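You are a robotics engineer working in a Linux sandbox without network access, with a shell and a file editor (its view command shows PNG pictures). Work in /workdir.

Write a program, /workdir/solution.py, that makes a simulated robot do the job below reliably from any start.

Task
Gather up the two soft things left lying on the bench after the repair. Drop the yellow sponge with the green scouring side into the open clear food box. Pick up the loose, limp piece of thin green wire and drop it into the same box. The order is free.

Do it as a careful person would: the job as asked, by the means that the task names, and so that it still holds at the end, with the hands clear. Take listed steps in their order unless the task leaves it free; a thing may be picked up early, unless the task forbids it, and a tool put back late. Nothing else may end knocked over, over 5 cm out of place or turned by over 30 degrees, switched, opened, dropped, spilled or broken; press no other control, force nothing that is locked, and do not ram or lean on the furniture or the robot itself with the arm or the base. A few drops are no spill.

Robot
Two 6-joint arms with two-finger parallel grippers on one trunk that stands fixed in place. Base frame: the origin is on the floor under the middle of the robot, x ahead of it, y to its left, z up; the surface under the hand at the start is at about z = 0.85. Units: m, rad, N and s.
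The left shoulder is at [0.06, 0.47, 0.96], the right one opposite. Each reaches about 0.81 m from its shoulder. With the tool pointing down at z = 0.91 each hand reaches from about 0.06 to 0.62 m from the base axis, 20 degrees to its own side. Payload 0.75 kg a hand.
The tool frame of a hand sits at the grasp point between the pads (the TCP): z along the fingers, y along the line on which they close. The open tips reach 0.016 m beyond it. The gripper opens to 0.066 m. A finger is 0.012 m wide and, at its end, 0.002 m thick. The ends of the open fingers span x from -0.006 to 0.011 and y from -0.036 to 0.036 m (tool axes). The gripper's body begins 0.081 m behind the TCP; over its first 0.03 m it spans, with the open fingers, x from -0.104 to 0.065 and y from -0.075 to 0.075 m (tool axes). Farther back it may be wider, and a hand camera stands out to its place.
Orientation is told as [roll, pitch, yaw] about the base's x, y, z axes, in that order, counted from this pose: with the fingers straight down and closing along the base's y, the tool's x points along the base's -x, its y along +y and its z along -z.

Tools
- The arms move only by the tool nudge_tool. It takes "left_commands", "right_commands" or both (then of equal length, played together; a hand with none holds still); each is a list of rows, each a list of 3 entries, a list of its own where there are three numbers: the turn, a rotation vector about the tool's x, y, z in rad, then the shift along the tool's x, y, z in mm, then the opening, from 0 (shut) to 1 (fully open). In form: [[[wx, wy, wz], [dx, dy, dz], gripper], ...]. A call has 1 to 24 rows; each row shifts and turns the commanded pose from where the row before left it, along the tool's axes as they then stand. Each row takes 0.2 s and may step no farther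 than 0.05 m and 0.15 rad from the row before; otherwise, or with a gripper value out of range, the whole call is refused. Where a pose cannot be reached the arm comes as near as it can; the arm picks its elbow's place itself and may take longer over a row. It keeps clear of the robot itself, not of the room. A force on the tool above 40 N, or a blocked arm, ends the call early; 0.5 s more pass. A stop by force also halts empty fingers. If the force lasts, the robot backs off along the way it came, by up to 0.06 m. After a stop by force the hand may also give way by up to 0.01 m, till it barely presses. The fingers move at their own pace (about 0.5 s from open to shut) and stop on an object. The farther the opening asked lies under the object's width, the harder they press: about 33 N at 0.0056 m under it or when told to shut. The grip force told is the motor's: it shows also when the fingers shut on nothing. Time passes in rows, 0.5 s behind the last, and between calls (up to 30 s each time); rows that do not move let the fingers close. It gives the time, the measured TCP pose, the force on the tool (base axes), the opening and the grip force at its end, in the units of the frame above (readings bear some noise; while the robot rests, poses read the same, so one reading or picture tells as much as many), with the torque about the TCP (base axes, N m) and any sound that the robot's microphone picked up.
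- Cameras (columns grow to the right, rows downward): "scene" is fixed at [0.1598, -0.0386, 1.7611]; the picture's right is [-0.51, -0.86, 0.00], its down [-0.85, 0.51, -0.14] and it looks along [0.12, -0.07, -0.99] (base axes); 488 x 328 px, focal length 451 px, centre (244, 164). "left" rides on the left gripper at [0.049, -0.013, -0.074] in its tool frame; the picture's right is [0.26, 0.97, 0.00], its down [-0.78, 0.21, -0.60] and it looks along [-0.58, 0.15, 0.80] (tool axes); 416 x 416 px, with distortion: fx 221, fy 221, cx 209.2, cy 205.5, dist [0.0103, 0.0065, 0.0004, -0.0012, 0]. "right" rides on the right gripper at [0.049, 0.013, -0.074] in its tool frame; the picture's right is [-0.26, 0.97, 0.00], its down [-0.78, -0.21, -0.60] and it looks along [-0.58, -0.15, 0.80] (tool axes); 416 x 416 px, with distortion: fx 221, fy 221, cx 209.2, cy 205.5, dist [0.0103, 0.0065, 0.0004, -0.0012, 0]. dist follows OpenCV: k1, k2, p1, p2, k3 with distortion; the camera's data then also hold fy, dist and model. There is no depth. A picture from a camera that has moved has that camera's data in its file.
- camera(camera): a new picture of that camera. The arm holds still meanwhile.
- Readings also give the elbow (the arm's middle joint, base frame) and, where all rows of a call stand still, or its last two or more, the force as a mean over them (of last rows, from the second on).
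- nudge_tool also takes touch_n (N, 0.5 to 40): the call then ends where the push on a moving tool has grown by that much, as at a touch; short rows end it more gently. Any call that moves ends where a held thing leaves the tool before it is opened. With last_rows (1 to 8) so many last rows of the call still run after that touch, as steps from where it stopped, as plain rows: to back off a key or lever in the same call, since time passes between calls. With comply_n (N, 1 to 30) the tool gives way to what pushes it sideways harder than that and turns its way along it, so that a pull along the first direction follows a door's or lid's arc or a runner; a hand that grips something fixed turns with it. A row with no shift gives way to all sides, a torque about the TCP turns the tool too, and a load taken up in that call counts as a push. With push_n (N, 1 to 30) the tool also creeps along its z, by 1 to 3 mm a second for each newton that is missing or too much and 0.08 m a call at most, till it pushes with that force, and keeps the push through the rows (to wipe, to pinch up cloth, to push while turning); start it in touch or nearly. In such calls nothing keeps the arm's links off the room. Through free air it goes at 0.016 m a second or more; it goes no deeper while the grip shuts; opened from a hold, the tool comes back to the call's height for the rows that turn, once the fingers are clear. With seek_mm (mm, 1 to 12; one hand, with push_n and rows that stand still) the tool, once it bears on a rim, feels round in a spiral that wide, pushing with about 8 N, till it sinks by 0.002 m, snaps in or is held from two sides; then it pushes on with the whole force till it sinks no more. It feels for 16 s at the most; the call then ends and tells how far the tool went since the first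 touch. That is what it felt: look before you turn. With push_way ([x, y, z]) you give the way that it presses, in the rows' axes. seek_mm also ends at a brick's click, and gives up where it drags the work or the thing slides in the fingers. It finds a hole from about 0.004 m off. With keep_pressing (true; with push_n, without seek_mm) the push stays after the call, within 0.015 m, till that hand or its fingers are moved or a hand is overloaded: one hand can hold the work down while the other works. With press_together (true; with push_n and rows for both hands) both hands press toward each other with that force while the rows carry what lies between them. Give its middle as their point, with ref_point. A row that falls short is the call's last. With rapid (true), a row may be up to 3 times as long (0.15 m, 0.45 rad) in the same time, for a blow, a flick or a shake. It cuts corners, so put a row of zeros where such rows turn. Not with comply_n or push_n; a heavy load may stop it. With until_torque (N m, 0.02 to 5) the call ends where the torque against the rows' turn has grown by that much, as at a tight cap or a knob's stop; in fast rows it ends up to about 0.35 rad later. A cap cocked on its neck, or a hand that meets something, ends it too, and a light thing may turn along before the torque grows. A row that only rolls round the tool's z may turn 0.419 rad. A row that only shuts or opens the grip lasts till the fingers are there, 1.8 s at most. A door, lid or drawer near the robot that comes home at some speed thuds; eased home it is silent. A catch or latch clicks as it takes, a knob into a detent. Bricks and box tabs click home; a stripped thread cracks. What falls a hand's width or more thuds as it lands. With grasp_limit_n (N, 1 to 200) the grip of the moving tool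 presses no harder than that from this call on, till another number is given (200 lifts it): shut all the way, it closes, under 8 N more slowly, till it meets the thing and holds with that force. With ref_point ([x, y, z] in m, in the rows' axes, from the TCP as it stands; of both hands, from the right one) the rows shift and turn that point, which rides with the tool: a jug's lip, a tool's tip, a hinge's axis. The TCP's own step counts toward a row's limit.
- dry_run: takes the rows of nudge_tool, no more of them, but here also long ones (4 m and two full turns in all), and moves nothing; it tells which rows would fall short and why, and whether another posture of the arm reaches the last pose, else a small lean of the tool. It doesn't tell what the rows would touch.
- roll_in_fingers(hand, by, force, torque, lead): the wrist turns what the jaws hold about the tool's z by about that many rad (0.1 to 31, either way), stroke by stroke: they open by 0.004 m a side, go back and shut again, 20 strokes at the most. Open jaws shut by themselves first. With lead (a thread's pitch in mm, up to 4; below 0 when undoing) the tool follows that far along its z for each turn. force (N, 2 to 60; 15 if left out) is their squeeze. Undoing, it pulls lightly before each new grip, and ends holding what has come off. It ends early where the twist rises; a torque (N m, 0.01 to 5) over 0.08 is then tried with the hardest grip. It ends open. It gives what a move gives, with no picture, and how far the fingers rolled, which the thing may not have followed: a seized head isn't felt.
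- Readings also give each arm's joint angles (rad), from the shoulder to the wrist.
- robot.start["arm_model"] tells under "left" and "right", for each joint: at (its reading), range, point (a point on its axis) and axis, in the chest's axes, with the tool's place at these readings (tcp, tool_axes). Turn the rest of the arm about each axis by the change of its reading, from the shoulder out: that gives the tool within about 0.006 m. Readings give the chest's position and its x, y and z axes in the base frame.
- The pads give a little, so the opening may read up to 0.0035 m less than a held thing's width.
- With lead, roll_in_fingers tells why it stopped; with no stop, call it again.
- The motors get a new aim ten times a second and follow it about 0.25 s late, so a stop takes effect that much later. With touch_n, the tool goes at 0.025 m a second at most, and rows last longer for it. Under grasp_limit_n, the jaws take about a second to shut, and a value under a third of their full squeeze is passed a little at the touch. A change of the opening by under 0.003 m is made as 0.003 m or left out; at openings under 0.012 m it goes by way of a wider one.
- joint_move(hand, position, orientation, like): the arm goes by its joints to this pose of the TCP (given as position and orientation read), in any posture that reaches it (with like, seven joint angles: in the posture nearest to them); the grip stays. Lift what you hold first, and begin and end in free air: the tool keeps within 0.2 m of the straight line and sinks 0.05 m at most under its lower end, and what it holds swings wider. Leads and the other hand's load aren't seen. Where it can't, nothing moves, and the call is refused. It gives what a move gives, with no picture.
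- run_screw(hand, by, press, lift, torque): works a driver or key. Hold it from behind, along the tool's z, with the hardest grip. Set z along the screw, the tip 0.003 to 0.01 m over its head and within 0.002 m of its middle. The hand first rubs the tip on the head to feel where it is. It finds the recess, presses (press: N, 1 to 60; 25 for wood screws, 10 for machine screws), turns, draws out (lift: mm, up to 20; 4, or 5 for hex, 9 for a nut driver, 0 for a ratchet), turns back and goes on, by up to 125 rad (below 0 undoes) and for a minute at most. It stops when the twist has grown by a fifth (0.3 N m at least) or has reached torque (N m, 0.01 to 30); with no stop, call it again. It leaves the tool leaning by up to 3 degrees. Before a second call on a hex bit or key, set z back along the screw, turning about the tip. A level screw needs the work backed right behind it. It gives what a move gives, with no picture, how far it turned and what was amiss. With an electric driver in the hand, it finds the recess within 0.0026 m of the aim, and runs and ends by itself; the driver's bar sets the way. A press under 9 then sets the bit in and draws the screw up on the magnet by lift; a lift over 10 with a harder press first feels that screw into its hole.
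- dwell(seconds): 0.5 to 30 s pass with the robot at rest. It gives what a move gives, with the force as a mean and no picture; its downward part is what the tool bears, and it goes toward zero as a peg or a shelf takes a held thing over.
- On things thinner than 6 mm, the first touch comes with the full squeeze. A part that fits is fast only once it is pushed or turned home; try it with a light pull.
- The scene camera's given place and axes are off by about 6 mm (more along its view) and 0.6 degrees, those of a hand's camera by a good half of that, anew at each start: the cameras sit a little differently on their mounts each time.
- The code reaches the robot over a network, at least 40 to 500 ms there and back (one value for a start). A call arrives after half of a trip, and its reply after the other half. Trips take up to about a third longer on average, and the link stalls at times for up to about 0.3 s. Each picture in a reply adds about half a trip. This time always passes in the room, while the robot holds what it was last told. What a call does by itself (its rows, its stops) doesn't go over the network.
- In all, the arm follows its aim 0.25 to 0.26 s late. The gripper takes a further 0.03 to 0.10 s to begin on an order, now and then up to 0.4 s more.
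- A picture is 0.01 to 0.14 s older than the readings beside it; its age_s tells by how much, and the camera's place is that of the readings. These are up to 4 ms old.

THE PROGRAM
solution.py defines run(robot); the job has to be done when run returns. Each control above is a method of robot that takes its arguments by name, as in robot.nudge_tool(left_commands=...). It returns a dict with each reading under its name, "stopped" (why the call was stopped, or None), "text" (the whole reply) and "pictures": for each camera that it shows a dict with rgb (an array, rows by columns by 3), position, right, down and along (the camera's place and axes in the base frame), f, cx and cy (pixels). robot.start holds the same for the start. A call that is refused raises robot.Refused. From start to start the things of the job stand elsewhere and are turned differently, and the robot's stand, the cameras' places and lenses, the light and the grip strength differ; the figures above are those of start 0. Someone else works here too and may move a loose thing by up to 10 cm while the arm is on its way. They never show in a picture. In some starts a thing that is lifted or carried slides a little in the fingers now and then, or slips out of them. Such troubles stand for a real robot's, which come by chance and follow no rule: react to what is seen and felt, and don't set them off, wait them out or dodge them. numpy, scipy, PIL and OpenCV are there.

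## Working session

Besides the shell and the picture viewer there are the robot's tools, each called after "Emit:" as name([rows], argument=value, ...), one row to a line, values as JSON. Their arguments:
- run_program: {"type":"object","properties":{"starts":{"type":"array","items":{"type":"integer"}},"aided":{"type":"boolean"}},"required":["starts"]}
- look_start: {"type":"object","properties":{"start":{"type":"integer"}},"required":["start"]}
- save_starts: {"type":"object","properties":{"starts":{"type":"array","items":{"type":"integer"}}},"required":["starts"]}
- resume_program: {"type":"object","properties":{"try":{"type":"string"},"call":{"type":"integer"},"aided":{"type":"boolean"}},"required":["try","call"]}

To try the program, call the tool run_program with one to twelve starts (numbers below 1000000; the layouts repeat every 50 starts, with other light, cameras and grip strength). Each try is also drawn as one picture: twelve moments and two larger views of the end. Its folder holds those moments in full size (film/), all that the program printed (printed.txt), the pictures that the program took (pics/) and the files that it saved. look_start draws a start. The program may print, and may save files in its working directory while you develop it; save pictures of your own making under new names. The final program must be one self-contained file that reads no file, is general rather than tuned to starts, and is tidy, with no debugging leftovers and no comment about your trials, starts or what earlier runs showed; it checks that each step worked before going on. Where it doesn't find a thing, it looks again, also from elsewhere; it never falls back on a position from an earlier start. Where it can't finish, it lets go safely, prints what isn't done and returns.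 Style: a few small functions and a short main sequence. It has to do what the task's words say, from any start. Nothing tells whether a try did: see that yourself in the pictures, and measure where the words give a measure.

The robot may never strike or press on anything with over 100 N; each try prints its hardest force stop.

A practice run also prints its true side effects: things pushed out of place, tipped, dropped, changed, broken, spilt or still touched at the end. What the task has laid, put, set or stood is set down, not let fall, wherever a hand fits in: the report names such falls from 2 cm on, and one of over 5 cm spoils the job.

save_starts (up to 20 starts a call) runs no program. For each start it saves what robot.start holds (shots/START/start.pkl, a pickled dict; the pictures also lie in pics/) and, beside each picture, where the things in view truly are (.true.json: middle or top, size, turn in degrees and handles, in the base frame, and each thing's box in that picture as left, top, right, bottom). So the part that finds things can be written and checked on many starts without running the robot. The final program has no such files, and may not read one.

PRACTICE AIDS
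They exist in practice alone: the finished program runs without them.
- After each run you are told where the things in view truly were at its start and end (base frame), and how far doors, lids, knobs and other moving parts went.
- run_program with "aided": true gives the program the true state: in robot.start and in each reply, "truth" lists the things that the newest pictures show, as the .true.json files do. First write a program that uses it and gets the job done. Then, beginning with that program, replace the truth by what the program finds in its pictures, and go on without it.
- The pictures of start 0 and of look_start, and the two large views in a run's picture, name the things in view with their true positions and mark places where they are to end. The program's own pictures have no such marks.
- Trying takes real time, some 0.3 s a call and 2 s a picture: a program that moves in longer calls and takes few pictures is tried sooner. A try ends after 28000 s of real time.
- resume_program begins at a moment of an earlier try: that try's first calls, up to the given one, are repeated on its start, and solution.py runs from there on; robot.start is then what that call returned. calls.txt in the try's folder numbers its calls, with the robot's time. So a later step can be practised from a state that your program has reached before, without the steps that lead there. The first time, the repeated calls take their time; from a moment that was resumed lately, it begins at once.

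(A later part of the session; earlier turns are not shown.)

```bash
cd /workdir/dev; python3 summ.py 033
```

```text
033_start51 t=105.1 g[2, 24, 5] s[3, -1, 21] | g Win e g g g Sin
033_start52 t=115.3 g[-20, -12, 5] s[10, 0, 21] | [26.6] the fingers missed the wire back g Win e g Sin
033_start55 t=93.9 g[5, -21, 7] s[0, 1, 22] | g Win e g Sin
033_start56 t=159.7 g[-3, -16, 21] s[-8, 3, 24] | g Win e g back back [104.3] strip e g Sin
033_start57 t=155.2 g[-6, 11, 5] s[5, -1, 22] | g back back [49.7] strip back [64.2] strip g Win e g Sin
033_start58 t=103.4 g[-18, -9, 5] s[7, -1, 22] | g Win e g Sin
033_start60 t=106.0 g[-8, 23, 5] s[9, -1, 22] | g Win e g g g Sin
033_start61 t=86.6 g[3, -17, 5] s[0, 0, 22] | g Win e g Sin
033_start62 t=1614.8 g[-166, -449, 2] s[-14, -1, 218] | g [32.5] stopped in row 1 (right hand): the force on the tool passed its limit  back back [53.6] the wire is not where it was [68.6] the wire is not where it was [83.4] the wire is not where it was [98.0] the wire is not where it was e g g g back back [158.4] strip back [176.5] strip back [194.8] strip back [213.2] strip back [231.7] strip back [249.9] strip back [268.2] strip back [286.6] strip back [305.0] strip back [323.4] strip s s s s s s [365.7] the box is not to be seen back back [377.0] strip back [396.0] strip back [414.3] strip back [432.6] strip back [450.8] strip s s s s s s [494.1] the box is not to be seen back back [505.4] strip back [523.6] strip back [541.9] strip back [560.2] strip back [578.5] strip s s s s s s [622.0] the box is not to be seen back back [633.3] strip back [652.2] strip back [670.5] strip back [688.8] strip back [707.3] strip s s s s s s [750.5] the box is not to be seen back back [761.7] strip back [780.1] strip back [798.4] strip back [817.3] strip back [835.6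] strip s s s s s s [878.6] the box is not to be seen back back [889.9] strip back [908.4] strip back [926.8] strip back [945.1] strip back [963.5] strip s s s s s s [1006.2] the box is not to be seen back back [1017.4] strip back [1036.4] strip back [1055.2] strip back [1074.0] strip back [1092.5] strip s s s s s s [1134.2] the box is not to be seen back back [1145.6] strip back [1164.4] strip back [1182.7] strip back [1201.0] strip back [1219.3] strip s s s s s s [1261.3] the box is not to be seen back back [1272.5] strip back [1290.8] strip back [1309.1] strip back [1327.5] strip back [1346.2] strip s s s s s s [1387.5] the box is not to be seen back back [1398.8] strip back [1417.6] strip back [1436.0] strip back [1454.3] strip back [1473.4] strip s s s s s s [1515.4] the box is not to be seen back back [1526.6] strip back [1544.9] strip back [1563.2] strip back [1582.2] strip back [1600.7] strip [1614.8] Not done: the wire was not seen in the box. [1614.8] Not done: the sponge was not seen in the box.
033_start63 t=92.2 g[10, -7, 5] s[-3, 0, 22] | g Win e g Sin
033_start64 t=106.8 g[9, -11, 5] s[-7, -3, 22] | g Win e g Sin
033_start65 t=91.6 g[15, -23, 7] s[-4, -2, 22] | g Win e g Sin
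```

```bash
cd /workdir/dev; wc -l p1.py p2.py tail.py; cat p2.py
```

```text
  325 p1.py
  568 p2.py
   56 tail.py
  949 total


def sponge_corners(sponge):
    corners = np.mgrid[-0.5:1, -0.5:1, -1:1].reshape(3, -1).T * sponge.size
    return turn(sponge.yaw).apply(corners) + sponge.top


def beyond_rim(box, points):
    return outside(local(box, points), BOX_SIZE, BOX_CORNER)


def sponge_is_in(view, box):
    sponge = find_sponge(view)
    if sponge is None:
        return False
    middle = view.pivot + (box.tilt * sponge.tilt.inv()).apply(sponge_corners(sponge).mean(0) - view.pivot)
    return beyond_rim(box, middle) < -0.018 and middle[2] < box.top[2] - 0.008


def wire_is_in(view, box):
    for pixels in wire_strands(view):
        on_floor = beyond_rim(box, view.on_plane(pixels, box.top[2] - BOX_SIZE[2] + 0.004, box.tilt))
        at_rim = beyond_rim(box, view.on_plane(pixels, box.top[2], box.tilt))
        if np.median(on_floor) < -0.011 and np.minimum(on_floor, at_rim).max() < 0:
            return True
    return False


def finger_corner(view, corner, other):
    """The pixel of the open fingertip's corner that should be at `corner`, or None if it is unclear."""
    corner, other = view.pixels(np.array([corner, other]))
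    column, row = np.round(corner).astype(int) - 34
    inward = (other - corner) / norm(other - corner)
    window = cv2.resize(view.rgb[row:row + 68, column:column + 68], None, fx=4, fy=4)
    dark = window.mean(-1) < (np.percentile(window, 3) + np.percentile(window, 80)) / 2
    labels = cv2.connectedComponents((dark & (window[..., 1] - window[..., 0] < 0.06)).astype(np.uint8))[1]
    outer = 0 if inward[0] > 0 else -1
    finger = labels == 1 + np.argmax(np.bincount(labels[:, outer], minlength=2)[1:])
    if finger.mean() < 0.03 or finger[0].any() or finger[:, -1 - outer].any():
        return None
    pixels = (np.argwhere(finger)[:, ::-1] + 0.5) / 4 - 0.5 + [column, row]
    return pixels[np.argmax(pixels @ (inward - [0, 1.2]))]


def true_eye(view, corners, pixels):
    """Where the camera has to be to show the two corners at these pixels."""
    across = [np.eye(3) - np.outer(ray, ray) / (ray @ ray) for ray in view.rays(pixels)]
    eye = np.linalg.solve(sum(across), sum(a @ corner for a, corner in zip(across, corners)))
    fits = norm(across[0] @ (eye - corners[0])) < 0.001 and norm(eye - view.origin) < 0.018
    return eye if fits else view.origin


# ---------------------------------------------------------------- moving

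class Setback(Exception):
    """A step did not work; the attempt has to be made anew."""


def rotation_of(pose):
    return Rotation.from_euler("zxy", pose[3:]) * DOWN


def rotation_of_camera(picture):
    return Rotation.from_matrix(np.transpose([picture["right"], picture["down"], picture["along"]]))


def tcp_of(pose):
    return pose[:3] + rotation_of(pose).apply(HAND_LENGTH * UP)


class Arm:
    """One arm. A pose is the wrist's position, the tool's yaw, and its lean about x and y."""

    def __init__(self, robot, side):
        self.robot, self.side = robot, side
        self.outward = 1 if side == "left" else -1
        self.shoulder = np.array([0.06, 0.47 * self.outward, 0.96])
        self.read(robot.start)
        self.aim, self.opening = self.pose, OPEN
        self.pick_pose = self.pick_grip = None
        picture = robot.start["pictures"][side]
        self.camera_offset = self.rotation.inv().apply(picture["position"] - self.position)
        self.camera_rotation = self.rotation.inv() * rotation_of_camera(picture)
        self.corner_pixels = [], []
        self.view_of(picture)

    def read(self, reply):
        self.position = np.array(reply[self.side + "_position"])
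        self.rotation = Rotation.from_euler("xyz", reply[self.side + "_orientation"]) * DOWN
        self.pose = self.pose_of(self.position, self.rotation)
        self.joints = reply[self.side + "_joint angles"]
        self.gap, self.grip = reply[self.side + "_finger_gap"], reply[self.side + "_grasp_force"]

    def pose_of(self, position, rotation):
        yaw, *lean = (rotation * DOWN.inv()).as_euler("zxy")
        yaw = wrap(yaw + 0.6 * self.outward) - 0.6 * self.outward
        return np.r_[position - rotation.apply(HAND_LENGTH * UP), yaw, lean]

    def place(self, offset, tilt=LEVEL):
        """Where points given in the tool's axes are."""
        return self.position + (tilt * self.rotation).apply(offset)

    def distance(self, points):
        return norm((points - self.shoulder)[..., :2])

    def bearing(self, point):
        return np.arctan2(*(point - self.shoulder)[1::-1])

    def holds(self):
        return self.grip > LEAST_GRIP and self.opening < OPEN

    def reach(self, point, heading, offset=(0, 0, 0), tilt=LEVEL, near=None, roll_cost=3, roll=0):
        """The most upright pose that brings `offset` (tool axes) to `point`, and its cost.

        The fingers close across `heading`, with the yaw nearest to `near` or to the arm's bearing.
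        """
        near = self.bearing(point) if near is None else near
        rolls, pitches = np.radians(np.mgrid[-50:51, -50:51].reshape(2, -1))
        yaws = np.full_like(rolls, near + wrap(heading - near, np.pi))
        rotations = Rotation.from_euler("xyz", np.c_[rolls, pitches, yaws]) * DOWN
        positions, rotations = point - rotations.apply(offset), tilt.inv() * rotations
        lack = norm(positions - rotations.apply(HAND_LENGTH * UP) - self.shoulder) - ARM_LENGTH
        costs = pitches ** 2 + roll_cost * (rolls - roll) ** 2 + 1000 * lack.clip(0)
        best = np.argmin(costs)
        return self.pose_of(positions[best], rotations[best]), costs[best]

    def rows_to(self, aim, step, rest):
        """Even rows from the commanded pose to `aim`, with `rest` still ones after them."""
        change = aim - self.aim
        swing = norm(change[4:])
        count = 1 + int(max((norm(change[:3]) + HAND_LENGTH * swing) / step, (abs(change[3]) + swing) / 0.14))
        poses = [self.aim + change * min(1, k / count) for k in range(count + rest + 1)]
        return [[(rotation_of(a).inv() * rotation_of(b)).as_rotvec().tolist(),
                 (1000 * rotation_of(a).inv().apply(tcp_of(b) - tcp_of(a))).tolist(), self.opening / OPEN]
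                for a, b in zip(poses, poses[1:])]

    def play(self, rows, **options):
        """Returns why the rows ended early, or None."""
        for first in range(0, len(rows), 24):
            reply = self.robot.nudge_tool(**{self.side + "_commands": rows[first:first + 24]}, **options)
            self.read(reply)
            if reply["stopped"] or "out of reach" in reply["text"]:
                self.aim = self.pose
                return reply["stopped"] or f"the {self.side} arm fell short"
        return None

    def go(self, aim, step=0.03, rest=0, **options):
        """Moves the commanded pose to `aim`. A soft load may be reported lost while it is still held."""
        for _ in range(8):
            trouble = self.play(self.rows_to(aim, step, rest), **options)
            if trouble is None:
                self.aim = aim
                return
            if not ("left the tool" in trouble and self.holds()):
                break
        raise Setback(trouble)

    def close_in(self, point, offset, tilt=LEVEL, within=0.001):
        """Brings `offset` (tool axes) down to `point`.

        Shoulder and elbow stick when they reverse, so they only sink; the wrist steers.
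        """
        for _ in range(8):
            x, y, z = point - self.place(offset, tilt)
            if np.hypot(x, y) < within and z > -0.002:
                return
            sink = min(0.75 * z, -0.002) if z <= -0.002 else 0
            self.go(self.aim + [0, 0, sink, 0, y / HAND_LENGTH, -x / HAND_LENGTH], 0.012)

    def set_opening(self, opening, rest=0, **options):
        self.opening = opening
        self.play(self.rows_to(self.aim, 1, rest), **options)

    def rise(self, height=TRAVEL_HEIGHT):
        """Goes straight up to that height, leaning over where the arm gets too short."""
        if tcp_of(self.aim)[2] < height - 0.005:
            pose = self.aim + np.r_[(height - tcp_of(self.aim)[2]) * UP, 0, 0, 0]
            if norm(pose[:3] - self.shoulder) > ARM_LENGTH:
                pose = self.reach(tcp_of(pose), self.aim[3], near=self.aim[3], roll_cost=1)[0]
            self.go(pose, 0.02)

    def note_pick(self, grip):
        self.pick_pose, self.pick_grip = self.pose, grip

    def release_opening(self):
        return min(self.pick_grip + 0.028, OPEN)

    def return_to_pick(self):
        """Goes back down to just above where the last load was picked up."""
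        if norm((self.pose - self.pick_pose)[:2]) > 0.04:
            self.rise()
            self.go(self.reach(np.r_[tcp_of(self.pick_pose)[:2], TRAVEL_HEIGHT], self.pick_pose[3],
                               near=self.pick_pose[3])[0])
        self.go(self.pick_pose + np.r_[RELEASE_HEIGHT * UP, 0, 0, 0], 0.015)

    def work_on_bench(self, *openings):
        """Feels for the bench, and sets these openings with the fingertips resting on it."""
        self.go(self.aim, rest=8, push_n=3)
        for opening in openings:
            self.set_opening(opening, rest=5, push_n=3)
        self.aim = np.r_[self.pose[:3] - 0.008 * UP, self.aim[3:]]

    def park(self):
        """Goes out of the scene camera's way; the move by joints sets the commanded pose exactly."""
        position, orientation = [0.24, 0.56 * self.outward, BENCH + 0.25], [0, 0, -0.3 * self.outward]
        if norm(self.position - position) > 0.05:
            self.rise()
            self.opening = OPEN
            self.go(self.pose_of(position, turn(orientation[2]) * DOWN), 0.04)
            self.read(self.robot.joint_move(hand=self.side, position=position, orientation=orientation,
                                            like=self.joints))

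    def view_of(self, picture):
        """A picture of the hand camera, corrected by the open fingertips for how it sits on its mount."""
        self.rotation = rotation_of_camera(picture) * self.camera_rotation.inv()
        self.position = picture["position"] - self.rotation.apply(self.camera_offset)
        view, corners = View(picture, self.position), self.place(TIP_CORNERS)
        if self.gap > OPEN - 0.001 and self.position[2] > BENCH + 0.08:
            for seen, corner, other in zip(self.corner_pixels, corners, corners[::-1]):
                pixel = finger_corner(view, corner, other)
                seen += [] if pixel is None else [pixel]
                seen.sort(key=lambda pixel: pixel[1])
        if all(self.corner_pixels):
            view.origin = true_eye(view, corners, [seen[len(seen) // 2] for seen in self.corner_pixels])
        return view

    def look(self):
        return self.view_of(self.robot.camera(camera=self.side)["pictures"][self.side])

    def look_at(self, point, heading, distance):
        """Brings the open hand over a point and takes a view from there."""
        self.rise()
        self.opening = OPEN
        self.go(self.reach(point, heading, (-0.22 * distance, 0, distance), roll_cost=1)[0])
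        return self.look()


# ---------------------------------------------------------------- looking for things

def look_from_above(robot):
    return View(robot.camera(camera="scene")["pictures"]["scene"])


def search(name, find, arms):
    """Looks round the bench with the hands for what the scene camera does not show."""
    for arm in arms:
        for x, y in SEARCH_SPOTS:
            spot = np.array([x, y * arm.outward, BENCH])
            found = find(arm.look_at(spot, arm.bearing(spot), 0.19))
            if found is not None:
                arm.park()
                return found
        arm.park()
    raise Setback(f"the {name} is not to be seen")


def inspect(arm, rough):
    """Looks into the box; returns the view and the box as this hand sees it in this posture."""
    for distance in (0.115, 0.14, 0.095):
        view = arm.look_at(rough.top, rough.yaw, distance)
        box = find_box(view, area_round(rough.top, 0.04))
        if box and abs(wrap(box.yaw - rough.yaw, np.pi)) < 0.15:
            return view, box._replace(yaw=arm.pose[3] + wrap(box.yaw - arm.pose[3], np.pi))
    raise Setback("the box is not where it was")


def colour_at_tips(arm):
    """For each fingertip, whether the hand camera shows the sponge or the wire's blue-green at it."""
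    view = arm.look()
    red, green, blue = cv2.split(view.rgb)
    pixels = np.argwhere(sponge_mask(view) | ((green - red > 0.1) & (blue - red > 0.05)))[:, None, ::-1]
    tips = [arm.place([FINGER_TIP + [x, y, 0] for x in (-0.006, 0, 0.006)]) for y in (-arm.gap / 2, arm.gap / 2)]
    return np.array([np.sum(norm(pixels - view.pixels(tip)).min(1) < 10) > 10 for tip in tips])


def load_clings(arm):
    """Whether something stays at a fingertip while the hand swings forward."""
    tips, aim = colour_at_tips(arm), arm.aim
    if tips.any():
        arm.go(aim - [0, 0, 0, 0, 0, 0.35], 0.02)
        tips &= colour_at_tips(arm)
        arm.go(aim, 0.02)
    return tips.any()


def free_spot(scene, box, arms, cell=0.005):
    """A place on the bare bench that both arms reach well."""
    grid = np.mgrid[0.15:0.6:cell, -0.3:0.3:cell, BENCH:1:1][..., 0].transpose(1, 2, 0)
    bare = scene.sample(cv2.erode(scene.rgb.min(-1), square(3)), grid) > 0.5
    bare &= beyond_rim(box, grid.reshape(-1, 3)).reshape(bare.shape) > 0.01
    room = cell * cv2.distanceTransform(bare.astype(np.uint8), cv2.DIST_L2, 5)
    costs = np.max([arm.distance(grid) for arm in arms], axis=0) + 5 * (0.07 - room).clip(0)
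    return grid[np.unravel_index(np.argmin(costs), costs.shape)]


# ---------------------------------------------------------------- picking up

def follow_sponge(view, sponge):
    """The sponge as this view shows it, if it shows it clearly, else as it was seen before."""
    seen = find_sponge(view)
    if seen is None or seen.score < 0.75:
        return sponge
    if norm((seen.top - sponge.top)[:2]) > 0.02:
        raise Setback("the sponge has been moved")
    return seen


def straddle(arm, sponge, side, depth):
    """Brings the open fingertips down past the edges of the sponge, which is as wide as they are.

    The hand is slightly canted: the finger on `side` goes down first, by `depth`, and
    nudges the sponge along, so that the other one just clears its edge.
    """
    yaw = arm.pose[3] + wrap(sponge.yaw - arm.pose[3], np.pi)
    tip = FINGER_TIP + [0, side * OPEN / 2, 0]

    def beside(gap, height):
        top = (sponge.top[2] + BENCH + sponge.size[2]) / 2 + 0.008 * abs(arm.rotation.apply([1, 0, 0])[2])
        return np.r_[sponge.top[:2], top] + turn(yaw).apply([0, side * (OPEN / 2 + gap), height])

    def canted(height):
        return arm.reach(beside(0.003, height), yaw, tip, sponge.tilt, yaw, 30, -side * CANT)[0]

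    arm.go(canted(0.05), 0.02)
    sponge = follow_sponge(arm.look(), sponge)
    for height in (0.035, 0.02):
        arm.go(arm.aim + canted(height) - arm.pose)
    sponge = follow_sponge(arm.look(), sponge)
    for gap, height in ((0.003, -depth), (-0.003, -depth), (-0.004, -0.014)):
        arm.close_in(beside(gap, height), tip, sponge.tilt, 0.0015)
    return sponge


def edge_caught(arm, sponge):
    """Whether a finger is seen to dent or tip the flat-lying sponge; a far leaning hand cannot tell."""
    if sponge.size[1] < SPONGE_GRIPS[0] or norm(arm.pose[4:]) > 0.4:
        return False
    seen = find_sponge(arm.look())
    return seen is None or seen.score < 0.75 or (seen.tilt * sponge.tilt.inv()).magnitude() > 0.08


def pick_sponge(arm, sponge, box):
    """Grips the sponge across its width and lifts it; returns its corners in the tool's axes."""
    expected, sponge = sponge, find_sponge(arm.look_at(sponge.top, sponge.yaw, 0.13))
    if sponge is None or norm((sponge.top - expected.top)[:2]) > 0.05:
        raise Setback("the sponge is not where it was")
    away = np.copysign(1, arm.rotation.apply([0, 1, 0]) @ (sponge.top - box.top))
    for side, depth in ((away, 0.0035), (-away, 0.001), (away, 0.006)):
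        sponge = straddle(arm, sponge, side, depth)
        arm.note_pick(SPONGE_GRIPS[0])
        if not edge_caught(arm, sponge):
            break
    arm.close_in(arm.place((0, 0, 0.013)), (0, 0, 0), within=0.002)
    held = (sponge.tilt * arm.rotation).inv().apply(sponge_corners(sponge) - arm.position)
    for opening in SPONGE_GRIPS:
        if not arm.holds():
            arm.note_pick(opening)
            arm.set_opening(opening)
    arm.rise()
    if not arm.holds():
        raise Setback("the fingers missed the sponge")
    return held - [0, held[:, 1].mean(), 0]


def stretch_of(wire, index):
    """The middle and the direction of the stretch of wire round one of its points."""
    around = wire[norm(wire - wire[index]) < 0.01]
    return around.mean(0), direction(around)


def wire_grasp(wire, box):
    """The stretch to pinch: near the wire's middle, and clear of the box."""
    farthest = norm(wire[:, None] - wire).max(1)
    return stretch_of(wire, np.argmin(farthest + 2 * (0.035 - beyond_rim(box, wire)).clip(0)))


def see_wire(view, expected, within=0.015):
    wire = find_wire(view, area_round(expected, 0.08))
    if wire is None or norm(wire - expected).min() > within:
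        raise Setback("the wire is not where it was")
    return wire


def pick_wire(arm, wire, box):
    """Pinches the wire and lifts it; returns points in the tool's axes where it may be, flat or hanging."""
    point, heading = wire_grasp(wire, box)
    wire = see_wire(arm.look_at(point, heading, 0.14), point, 0.05)
    point, heading = wire_grasp(wire, box)
    along, across, _ = turn(-heading).apply(wire - point).T
    arm.opening = 0.016
    arm.go(arm.reach(point + 0.045 * UP, heading, FINGER_TIP, near=arm.pose[3])[0])
    for clearance in (0.014, 0.012):
        wire = see_wire(arm.look(), point)
        point, _ = stretch_of(wire, np.argmin(norm(wire - point)))
        arm.close_in(point + clearance * UP, FINGER_TIP, within=0.002)
    arm.work_on_bench(0)
    shapes = np.r_[np.c_[along, across, 0 * along], np.c_[along, 0 * along, -np.abs(across)]]
    held = FINGER_TIP + (arm.rotation.inv() * turn(heading)).apply(shapes)
    arm.note_pick(0)
    arm.rise()
    if not colour_at_tips(arm).any():
        raise Setback("the fingers missed the wire")
    return held


# ---------------------------------------------------------------- letting go

def hand_outline(opening):
    """Points on the fingers' flanks, the camera and the gripper's body, in the tool's axes."""
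    back = np.linspace(0, 0.097, 25)
    flanks = [np.c_[x + widening * back, side * (opening / 2 + 0.003 + 0.4 * back), 0.016 - back]
              for side in (-1, 1) for x, widening in ((0.011, 0.2), (-0.006, -0.2))]
    body = [[x, y, -0.081] for x in (-0.104, 0, 0.065) for y in (-0.075, 0, 0.075)]
    return np.vstack(flanks + [body, [0.07, 0, -0.06]])


def depth_of(held, rotation):
    """How far the load or the fingers reach down below the load's middle."""
    return -rotation.apply(np.vstack([held, TIP_CORNERS]) - middle_of(held))[:, 2].min()


def carry(arm, held, point, heading, tilt=LEVEL):
    """Brings the load well clear above a point, with its length along `heading`."""
    height = 0.07
    for _ in range(2):
        pose = arm.reach(point + height * UP, heading + direction(held), middle_of(held), tilt, heading)[0]
        height = 0.04 + depth_of(held, rotation_of(pose))
    arm.go(pose, 0.02)
    if not arm.holds():
        raise Setback("the load has slipped out of the fingers")


def set_down(arm, held, spot, heading):
    """Lays the load on the bench."""
    carry(arm, held, spot + 0.06 * UP, arm.bearing(spot) + wrap(heading - arm.bearing(spot), np.pi))
    arm.close_in(spot + (depth_of(held, arm.rotation) + RELEASE_HEIGHT) * UP, middle_of(held), within=0.006)
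    arm.set_opening(arm.release_opening(), rest=2)


def drop_in(arm, held, box):
    """Lowers the load into the box as far as the opening hand fits, and lets it go."""
    opening, middle = arm.release_opening(), middle_of(held)
    hand = (turn(-box.yaw) * box.tilt * arm.rotation).apply(hand_outline(opening) - middle)
    over_rim = outside(hand, BOX_SIZE, BOX_CORNER) > -0.006
    depth = depth_of(held, box.tilt * arm.rotation)
    for height in (depth + 0.01, max(0.002 - hand[over_rim, 2].min(), depth + 0.01 - BOX_SIZE[2])):
        arm.close_in(box.top + height * UP, middle, box.tilt, 0.002)
    arm.set_opening(opening, rest=2)


def empty_hand(arm):
    """Leaves the hand raised and empty; returns whether it was empty already.

    What is still held is put back. What clings to a finger is stripped off by
    shutting and opening on the bench.
    """
    for attempt in range(5):
        arm.rise()
        if arm.pick_pose is None or not (arm.holds() or load_clings(arm)):
            arm.pick_pose = None
            return attempt == 0
        arm.return_to_pick()
        if arm.holds():
            arm.set_opening(arm.release_opening(), rest=2)
        else:
            arm.work_on_bench(arm.pick_grip, arm.release_opening())
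    return False


# ---------------------------------------------------------------- the job

Item = namedtuple("Item", "name find middle pick is_in")
ITEMS = [Item("wire", find_wire, middle_of, pick_wire, wire_is_in),
         Item("sponge", find_sponge, lambda sponge: sponge.top, pick_sponge, sponge_is_in)]


def drop_cost(arm, box):
    return arm.reach(box.top + 0.06 * UP, box.yaw, FINGER_TIP)[1]


def drops_well(arm, arms, box):
    """Whether this arm is upright enough over the box, or no arm is much better."""
    return drop_cost(arm, box) <= max(MOST_LEAN ** 2, 2 * min(drop_cost(each, box) for each in arms))


def same_place(box, other):
    return norm((box.top - other.top)[:2]) < 0.008 and abs(wrap(box.yaw - other.yaw, np.pi)) < 0.1


def deliver(arm, arms, held, scene, rough, box):
    """Drops the load in the box, following it if it is moved; returns where the scene shows the box.

    If only the other arm gets at the box, the load is laid down within its reach instead.
    """
    unmoved = False
    for _ in range(4):
        if not drops_well(arm, arms, rough):
            spot = free_spot(scene, rough, arms)
            set_down(arm, held, spot, arms[arms[0] is arm].bearing(spot))
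            return None
        carry(arm, held, box.top, box.yaw, box.tilt)
        glimpse = refine_box(look_from_above(arm.robot), rough)
        if unmoved or (glimpse.score > 0.22 and same_place(glimpse, rough)):
            drop_in(arm, held, box)
            return rough
        carry(arm, held, box.top + [0, 0.2 * arm.outward, 0], box.yaw, box.tilt)
        seen = find_box(look_from_above(arm.robot), area_round(rough.top, 0.12))
        if seen is None:
            break
        unmoved = same_place(seen, rough)
        shift, twist = np.r_[(seen.top - rough.top)[:2], 0], wrap(seen.yaw - rough.yaw, np.pi)
        box, rough = box._replace(top=box.top + shift, yaw=box.yaw + twist), seen
    raise Setback("the box is not where it was")


def astray(item, scene, box):
    """The thing, if the scene camera shows it outside the box."""
    thing = item.find(scene)
    return thing if thing is not None and beyond_rim(box, item.middle(thing)) > 0.005 else None


def fetch(item, arms, scene, rough):
    """One attempt at a thing; returns whether it is then seen in the box."""
    thing = astray(item, scene, rough)
    if thing is None:
        arm = min(arms, key=lambda arm: drop_cost(arm, rough))
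        if item.is_in(*inspect(arm, rough)):
            return True
        arm.park()
        thing = search(item.name, item.find, arms)
        if beyond_rim(rough, item.middle(thing)) < -0.015:
            raise Setback(f"the {item.name} is in the box, but not well in")
    spot = item.middle(thing)
    arm = min(arms, key=lambda arm: 100 * max(arm.distance(spot) - PICK_RANGE, 0) + min(drop_cost(arm, rough), 2))
    box = inspect(arm, rough)[1] if drops_well(arm, arms, rough) else rough
    rough = deliver(arm, arms, item.pick(arm, thing, box), scene, rough, box)
    return empty_hand(arm) and rough is not None and item.is_in(*inspect(arm, rough))


def clear_away(arms):
    for arm in arms:
        with suppress(Setback, arm.robot.Refused):
            empty_hand(arm)
        for _ in range(3):
            with suppress(Setback, arm.robot.Refused):
                arm.park()


def run(robot):
    arms = [Arm(robot, "right"), Arm(robot, "left")]
    left_out, tries = list(ITEMS), dict.fromkeys(ITEMS, 0)
    for _ in range(ATTEMPTS):
        try:
            clear_away(arms)
            scene = look_from_above(robot)
            box = find_box(scene) or search("box", find_box, arms)
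            left_out = [item for item in ITEMS if item in left_out or astray(item, scene, box) is not None]
            if not left_out:
                break
            item = min(left_out, key=lambda item: tries[item] // 5)
            tries[item] += 1
            if fetch(item, arms, scene, box):
                left_out.remove(item)
        except (Setback, robot.Refused) as setback:
            print("Starting over:", setback)
    clear_away(arms)
    for item in left_out:
        print(f"Not done: the {item.name} was not seen in the box.")
```

```bash
cd /workdir/dev; cat p1.py
```

```text
"""Gathers the green wire and the sponge from the bench into the clear food box.

The scene camera tells roughly where things are; the camera of the working hand
guides the last centimetres. After each drop the box is inspected from above, and
whatever is not in it yet is looked for and fetched again.
"""
from collections import namedtuple
from contextlib import suppress

import cv2
import numpy as np
from scipy.optimize import least_squares
from scipy.signal import fftconvolve
from scipy.spatial.transform import Rotation

BENCH = 0.85
WORK_AREA = np.array([[0.18, -0.64], [0.72, 0.36]])
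BOX_SIZE = np.array([0.162, 0.090, 0.060])
BOX_CORNER, BOX_TAPER = 0.026, 0.009
SPONGE_SIZES = np.array([[0.094, 0.064, 0.032], [0.094, 0.032, 0.064], [0.064, 0.032, 0.094]])
SPONGE_CORNER = 0.0085
WIRE_LENGTH = 0.115

OPEN, CANT = 0.066, 0.105
SPONGE_GRIPS = 0.042, 0.016     # lying flat, lying on its side
LEAST_GRIP = 0.55
RELEASE_HEIGHT = 0.019  # the sponge has to sink out of the open fingers, or it wedges between them
FINGER_TIP = np.array([0.002, 0.0, 0.016])
TIP_CORNERS = np.array([[0.008, -0.033, 0.016], [0.008, 0.033, 0.016]])
HAND_LENGTH = 0.2
ARM_LENGTH = 0.578      # shoulder to wrist; on a straighter arm, friction reads as a large force
PICK_RANGE, MOST_LEAN = 0.64, 0.62
TRAVEL_HEIGHT = BENCH + 0.145
SEARCH_SPOTS = [(0.45, 0.4), (0.48, 0.17), (0.38, 0.0)]
ATTEMPTS = 16

UP = np.array([0.0, 0.0, 1.0])
LEVEL = Rotation.identity()
DOWN = Rotation.from_euler("y", np.pi)

# top: middle of the upper face; tilt: how far the hand's readings are turned off
# the truth there; score: how well the outline matched.
Solid = namedtuple("Solid", "top yaw size tilt score")


# ---------------------------------------------------------------- geometry

def norm(vectors):
    return np.linalg.norm(vectors, axis=-1)


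def wrap(angle, period=2 * np.pi):
    return (angle + period / 2) % period - period / 2


def turn(yaw):
    return Rotation.from_rotvec(yaw * UP)


def local(solid, points):
    """Points in the solid's own axes, counted from the middle of its top."""
    return turn(-solid.yaw).apply(points - solid.top)


def outside(points, size, corner):
    """Signed distance of points from a centred, rounded rectangle."""
    beyond = np.abs(points[..., :2]) - size[:2] / 2 + corner
    return norm(np.maximum(beyond, 0)) + np.minimum(beyond.max(-1), 0) - corner


def outline(size, corner, spacing=0.004):
    """Points along a centred, rounded rectangle, and their outward normals."""
    angles = np.linspace(0, 2 * np.pi, 40, endpoint=False) + np.pi / 40
    normals = np.c_[np.cos(angles), np.sin(angles), 0 * angles]
    ring = np.sign(normals) * (size / 2 - corner) + corner * normals
    ring = np.vstack([ring, ring[:1]])
    way = np.r_[0, np.cumsum(norm(np.diff(ring, axis=0)))]
    stops = np.arange(0, way[-1], spacing)
    points = np.array([np.interp(stops, way, column) for column in ring.T]).T
    normals = np.cross(np.roll(points, -1, 0) - np.roll(points, 1, 0), UP)
    return points, normals / norm(normals)[:, None]


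def direction(points):
    """Yaw of the line that fits the points best."""
    axis = np.linalg.svd(points[:, :2] - points[:, :2].mean(0), full_matrices=False)[2][0]
    return np.arctan2(axis[1], axis[0])


def middle_of(points):
    return (points.min(0) + points.max(0)) / 2


def area_round(point, reach):
    return point[:2] + [[-reach], [reach]]


def lies_in(area, point):
    return np.all(point[:2] > area[0]) and np.all(point[:2] < area[1])


# ---------------------------------------------------------------- seeing

class View:
    """A picture, balanced so that the bench is white, with its camera's geometry.

    A hand camera's view has the TCP as its pivot: its true axes are turned about
    that point by a tilt that the readings do not show.
    """

    def __init__(self, picture, pivot=None):
        rgb = np.asarray(picture["rgb"], np.float32)
        grey = rgb.mean(-1)
        self.rgb = rgb / np.median(rgb[grey >= 0.7 * np.percentile(grey, 92)], axis=0).clip(1)
        self.grey = self.rgb.mean(-1)
        self.origin = np.array(picture["position"], float)
        self.axes = np.array([picture["right"], picture["down"], picture["along"]], float)
        self.focal = picture["f"]
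        self.matrix = np.array([[self.focal, 0, picture["cx"] - 0.5],
                                [0, picture.get("fy", self.focal), picture["cy"] - 0.5], [0, 0, 1]])
        self.distortion = np.array(picture.get("dist", np.zeros(5)), float)
        self.on_hand = pivot is not None
        self.pivot = pivot if self.on_hand else self.origin

    def eye(self, tilt):
        return self.pivot + tilt.apply(self.origin - self.pivot)

    def pixels(self, points, tilt=LEVEL):
        seen = (points.reshape(-1, 3) - self.eye(tilt)) @ tilt.apply(self.axes).T
        flat = (seen[:, :2] / seen[:, 2:].clip(1e-6)).clip(-3, 3)
        square = (flat ** 2).sum(1, keepdims=True)
        k1, k2, p1, p2, k3 = self.distortion
        flat = (flat * (1 + k1 * square + k2 * square ** 2 + k3 * square ** 3
                        + 2 * flat @ [[p2], [p1]]) + square * [p2, p1])
        return (flat @ self.matrix[:2, :2] + self.matrix[:2, 2]).reshape(*points.shape[:-1], 2)

    def rays(self, pixels):
        flat = cv2.undistortPoints(np.array(pixels, float).reshape(-1, 1, 2), self.matrix, self.distortion)
        return np.c_[flat[:, 0], np.ones(len(flat))] @ self.axes

    def on_plane(self, pixels, height, tilt=LEVEL):
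        rays, eye = tilt.apply(self.rays(pixels)), self.eye(tilt)
        return eye + rays * (height - eye[2]) / np.minimum(rays[:, 2:], -1e-3)

    def sample(self, image, points, tilt=LEVEL):
        """The image's values at a 2-D array of points; 0 outside the picture."""
        return cv2.remap(image, self.pixels(points, tilt).astype(np.float32), None, cv2.INTER_LINEAR)

    def pixel_size(self, point):
        return norm(point - self.origin) / self.focal


def square(width):
    return np.ones((int(width), int(width)), np.uint8)


def fit_solid(view, pixels, guess, corner, taper=0.0, inset=0.0):
    """Fits an upright solid, narrower by `taper` at its foot, to pixels `inset` within its silhouette.

    Returns it and each pixel's error, in pixels.
    """
    rays, pixel = view.rays(pixels), view.pixel_size(guess.top)
    depths = np.linspace(0, 1, 9)[:, None, None]
    slack = np.array([0.012, 0.05, 0.05]) if view.on_hand else np.array([0.003, 1e-4, 1e-4])

    def solid_at(x):
        return guess._replace(top=x[:3], yaw=x[5], tilt=Rotation.from_rotvec([x[3], x[4], 0]))

    def misfit(solid):
        eye = local(solid, view.eye(solid.tilt))
        ways = (turn(-solid.yaw) * solid.tilt).apply(rays)
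        cuts = eye - ways * (depths * solid.size[2] + eye[2]) / ways[:, 2:]
        return (outside(cuts, solid.size, corner) + taper * depths[..., 0]).min(0) / pixel + inset

    def residuals(x):
        errors = misfit(solid_at(x))
        damped = errors / (1 + errors ** 2) ** 0.3
        return np.r_[damped * np.sqrt(80 / len(errors)), (x[2:5] - [BENCH + guess.size[2], 0, 0]) / slack]

    start = np.r_[guess.top, guess.tilt.as_rotvec()[:2], guess.yaw]
    solid = solid_at(least_squares(residuals, start, x_scale=[1, 1, 1, 10, 10, 10], max_nfev=30).x)
    return solid, np.abs(misfit(solid))


def sponge_mask(view):
    """Broad patches of the sponge's green or yellow."""
    red, green, blue = cv2.split(cv2.GaussianBlur(view.rgb, (0, 0), 0.7))
    coloured = (green - np.minimum(red, blue) > 0.13 * (green + 0.2)) & (green > 0.72 * red) & (green > blue)
    closed = cv2.morphologyEx(coloured.astype(np.uint8), cv2.MORPH_CLOSE, square(3))
    return cv2.morphologyEx(closed, cv2.MORPH_OPEN, square(11 if view.on_hand else 5))


def find_sponge(view):
    """The sponge, on whichever face it lies, or None."""
    mask = sponge_mask(view)
    black = ((view.grey < 0.33) & (cv2.dilate(mask, square(5)) == 0)).astype(np.uint8)
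    hidden = cv2.dilate(black, square(9), borderValue=1)
    found = []
    for contour in cv2.findContours(mask, cv2.RETR_EXTERNAL, cv2.CHAIN_APPROX_NONE)[0]:
        pixels = contour[:, 0]
        patch = view.on_plane(pixels, BENCH + SPONGE_SIZES[0, 2])
        middle, sides, angle = cv2.minAreaRect(patch[:, :2].astype(np.float32))
        edge = pixels[hidden[pixels[:, 1], pixels[:, 0]] == 0]
        inner = view.rgb[cv2.erode(cv2.drawContours(0 * mask, [contour], 0, 1, cv2.FILLED), square(3)) > 0]
        green = inner[:, 1] > 1.15 * inner[:, 0]
        plain = green.mean() > 0.3 or inner[~green, 1].std() < 0.2 * inner[~green, 1].mean()
        if not (lies_in(WORK_AREA, np.array(middle)) and min(sides) > 0.024 and 0.05 < max(sides) < 0.25
                and plain and len(edge) > 0.35 * len(pixels)):
            continue
        edge = edge[::1 + len(edge) // 150]
        for size, trust in zip(SPONGE_SIZES, (1, 0.85, 0.7)):
            for yaw in np.radians(angle) + np.array([0, np.pi / 2]):
                guess = Solid(np.r_[middle, BENCH + size[2]], yaw, size, LEVEL, 0)
                sponge, errors = fit_solid(view, edge, guess, SPONGE_CORNER, inset=0.6)
                oddness = np.hypot((sponge.top[2] - guess.top[2]) / 0.06, sponge.tilt.magnitude() / 0.4)
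                match = np.exp(-errors ** 2 / 4).mean() / (1 + oddness ** 2)
                found.append(sponge._replace(score=trust * match * (1 if green.any() else 0.8)))
    best = max(found, key=lambda sponge: sponge.score, default=None)
    return best if best and best.score > 0.4 else None


def without_glints(view):
    opened = cv2.morphologyEx(view.grey, cv2.MORPH_OPEN, square(3))
    return cv2.GaussianBlur(opened, (0, 0), 0.9 if view.on_hand else 0.6)


def box_guesses(view, area, count=6, cell=0.003):
    """Likely places of the box: where all quarters of its rim are darker inside than outside."""
    half = 33
    xs, ys = (np.arange(low - half * cell, high + half * cell, cell) for low, high in area.T)
    grid = np.stack(np.meshgrid(xs, ys, [BENCH + BOX_SIZE[2]], indexing="ij"), -1)[:, :, 0]
    grey = view.sample(without_glints(view), grid)
    slope = np.array(np.gradient(cv2.GaussianBlur(grey, (0, 0), 0.8)))
    slope *= cv2.erode((grey > 0.55).astype(np.uint8), square(3))
    slope -= [cv2.GaussianBlur(part, (0, 0), 3) for part in slope]
    slope /= np.hypot(*slope) + 0.015
    points, normals = outline(BOX_SIZE, BOX_CORNER, cell)
    quarters = 2 * (points[:, 0] > 0) + (points[:, 1] > 0)
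    yaws, scores = np.arange(0, np.pi, np.pi / 36), []
    for yaw in yaws:
        stencils = np.zeros((4, 2, 2 * half + 1, 2 * half + 1), np.float32)
        rows, columns = (half - np.round(turn(yaw).apply(points)[:, :2] / cell).astype(int)).T
        stencils[quarters, :, rows, columns] = turn(yaw).apply(normals)[:, :2]
        scores.append(np.sqrt(fftconvolve(slope[None], stencils, "valid", axes=(2, 3)).sum(1).clip(0)).sum(0))
    best, yaws = np.max(scores, 0), yaws[np.argmax(scores, 0)]
    peaks = np.argwhere(best == cv2.dilate(best, square(7)))
    peaks = sorted(map(tuple, peaks), key=lambda peak: -best[peak])[:count]
    return [Solid(grid[half:, half:][peak], yaws[peak], BOX_SIZE, LEVEL, 0) for peak in peaks]


def box_silhouette(view, box):
    """The box's silhouette as points in the plane of its rim, and their outward normals."""
    rim, normals = outline(BOX_SIZE, BOX_CORNER)
    eye = local(box, view.eye(box.tilt))
    foot = rim - BOX_TAPER * normals - BOX_SIZE[2] * UP
    foot = eye + (foot - eye) * eye[2] / (eye[2] + BOX_SIZE[2])
    points = np.where(((foot - rim) * normals).sum(1, keepdims=True) > 0, foot, rim)
    return turn(box.yaw).apply(points) + box.top, turn(box.yaw).apply(normals)


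def refine_box(view, box):
    """Draws the box's silhouette onto the steps in brightness near it, and scores the match.

    The clear plastic darkens the white bench and lightens the dark floor beyond its edge.
    """
    smooth = without_glints(view)
    clean = sponge_mask(view) == 0
    polarity = sum(sign * cv2.erode((clean & ground).astype(np.float32), square(5), borderValue=0)
                   for sign, ground in ((1, smooth > 0.5), (-1, (smooth > 0.2) & (smooth < 0.6))))

    def steps_at(offsets):
        points, normals = box_silhouette(view, box)
        across = points[:, None] + offsets[:, None] * normals[:, None]
        reach = np.maximum(1.5 * view.pixel_size(points), 0.0015)[:, None, None] * normals[:, None]
        far_in, inner, outer, far_out = (view.sample(smooth, across + k * reach, box.tilt) for k in (-3, -1, 1, 3))
        sign = view.sample(polarity, across, box.tilt)
        shading = (sign * (far_out - outer)).clip(0) + (sign * (inner - far_in)).clip(0)
        return across, sign * (outer - inner) - shading / 2

    for span in (0.012, 0.008, 0.005, 0.003, 0.003):
        offsets = np.arange(-span, span, 0.0005)
        across, steps = steps_at(offsets)
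        steps = (np.roll(steps, 1, 0) + steps + np.roll(steps, -1, 0)) / 3 * (steps != 0)
        edge = across[np.arange(len(across)), np.argmax(steps * np.exp(-(offsets / span) ** 2), axis=1)]
        edge = edge[steps.max(1) > 0.015]
        if len(edge) < 15:
            return box._replace(score=0)
        box = fit_solid(view, view.pixels(edge, box.tilt), box, BOX_CORNER, BOX_TAPER)[0]
    return box._replace(score=np.clip(steps_at(np.zeros(1))[1] / 0.05, -1, 1).mean())


def find_box(view, area=WORK_AREA):
    box = max((refine_box(view, guess) for guess in box_guesses(view, area)), key=lambda box: box.score)
    return box if box.score > 0.47 else None


def wire_strands(view):
    """Pixels of each thin green line on a bright ground, the most telling first."""
    scale = 3 if view.on_hand else 1
    rgb = cv2.GaussianBlur(view.rgb, (0, 0), 0.7) if view.on_hand else view.rgb
    ground = cv2.morphologyEx(rgb, cv2.MORPH_CLOSE, square(5 * scale))
    ridge = 1 - rgb[..., 0] / ground[..., 0].clip(0.01)
    tint = cv2.GaussianBlur(rgb[..., 1] - rgb[..., 0], (0, 0), 0.7)
    tint -= cv2.blur(cv2.morphologyEx(cv2.blur(tint, (3, 3)), cv2.MORPH_OPEN, square(15)), (5, 5)).clip(-0.05)
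    line = (ridge > 0.12) & (tint > 0.013 * scale) & (ground.min(-1) > 0.45)
    line &= cv2.dilate(sponge_mask(view), square(5)) == 0
    clutter = (view.rgb.max(-1) < 0.42) | (rgb[..., 0] - rgb[..., 1] > 0.15)
    count, labels = cv2.connectedComponents(cv2.dilate(line.astype(np.uint8), square(7)))
    strands = []
    for label in np.flatnonzero(np.bincount(labels[line], minlength=count) >= 10):
        strand, border = line & (labels == label), ~line & (labels == label)
        if clutter[border].mean() < 0.12 and np.median(tint[strand]) > 0.02 * scale:
            strands.append(strand)
    strands.sort(key=lambda strand: -(ridge * tint)[strand].sum())
    return [np.argwhere(strand)[:, ::-1] for strand in strands]


def find_wire(view, area=WORK_AREA):
    """Points along the wire on the bench, or None."""
    for pixels in wire_strands(view):
        points = view.on_plane(pixels, BENCH)
        span = norm(np.ptp(points, axis=0))
        if lies_in(area, middle_of(points)) and 0.35 * WIRE_LENGTH < span < 1.6 * WIRE_LENGTH:
            return points[np.unique(np.round(points / 0.002), axis=0, return_index=True)[1]]
    return None
```

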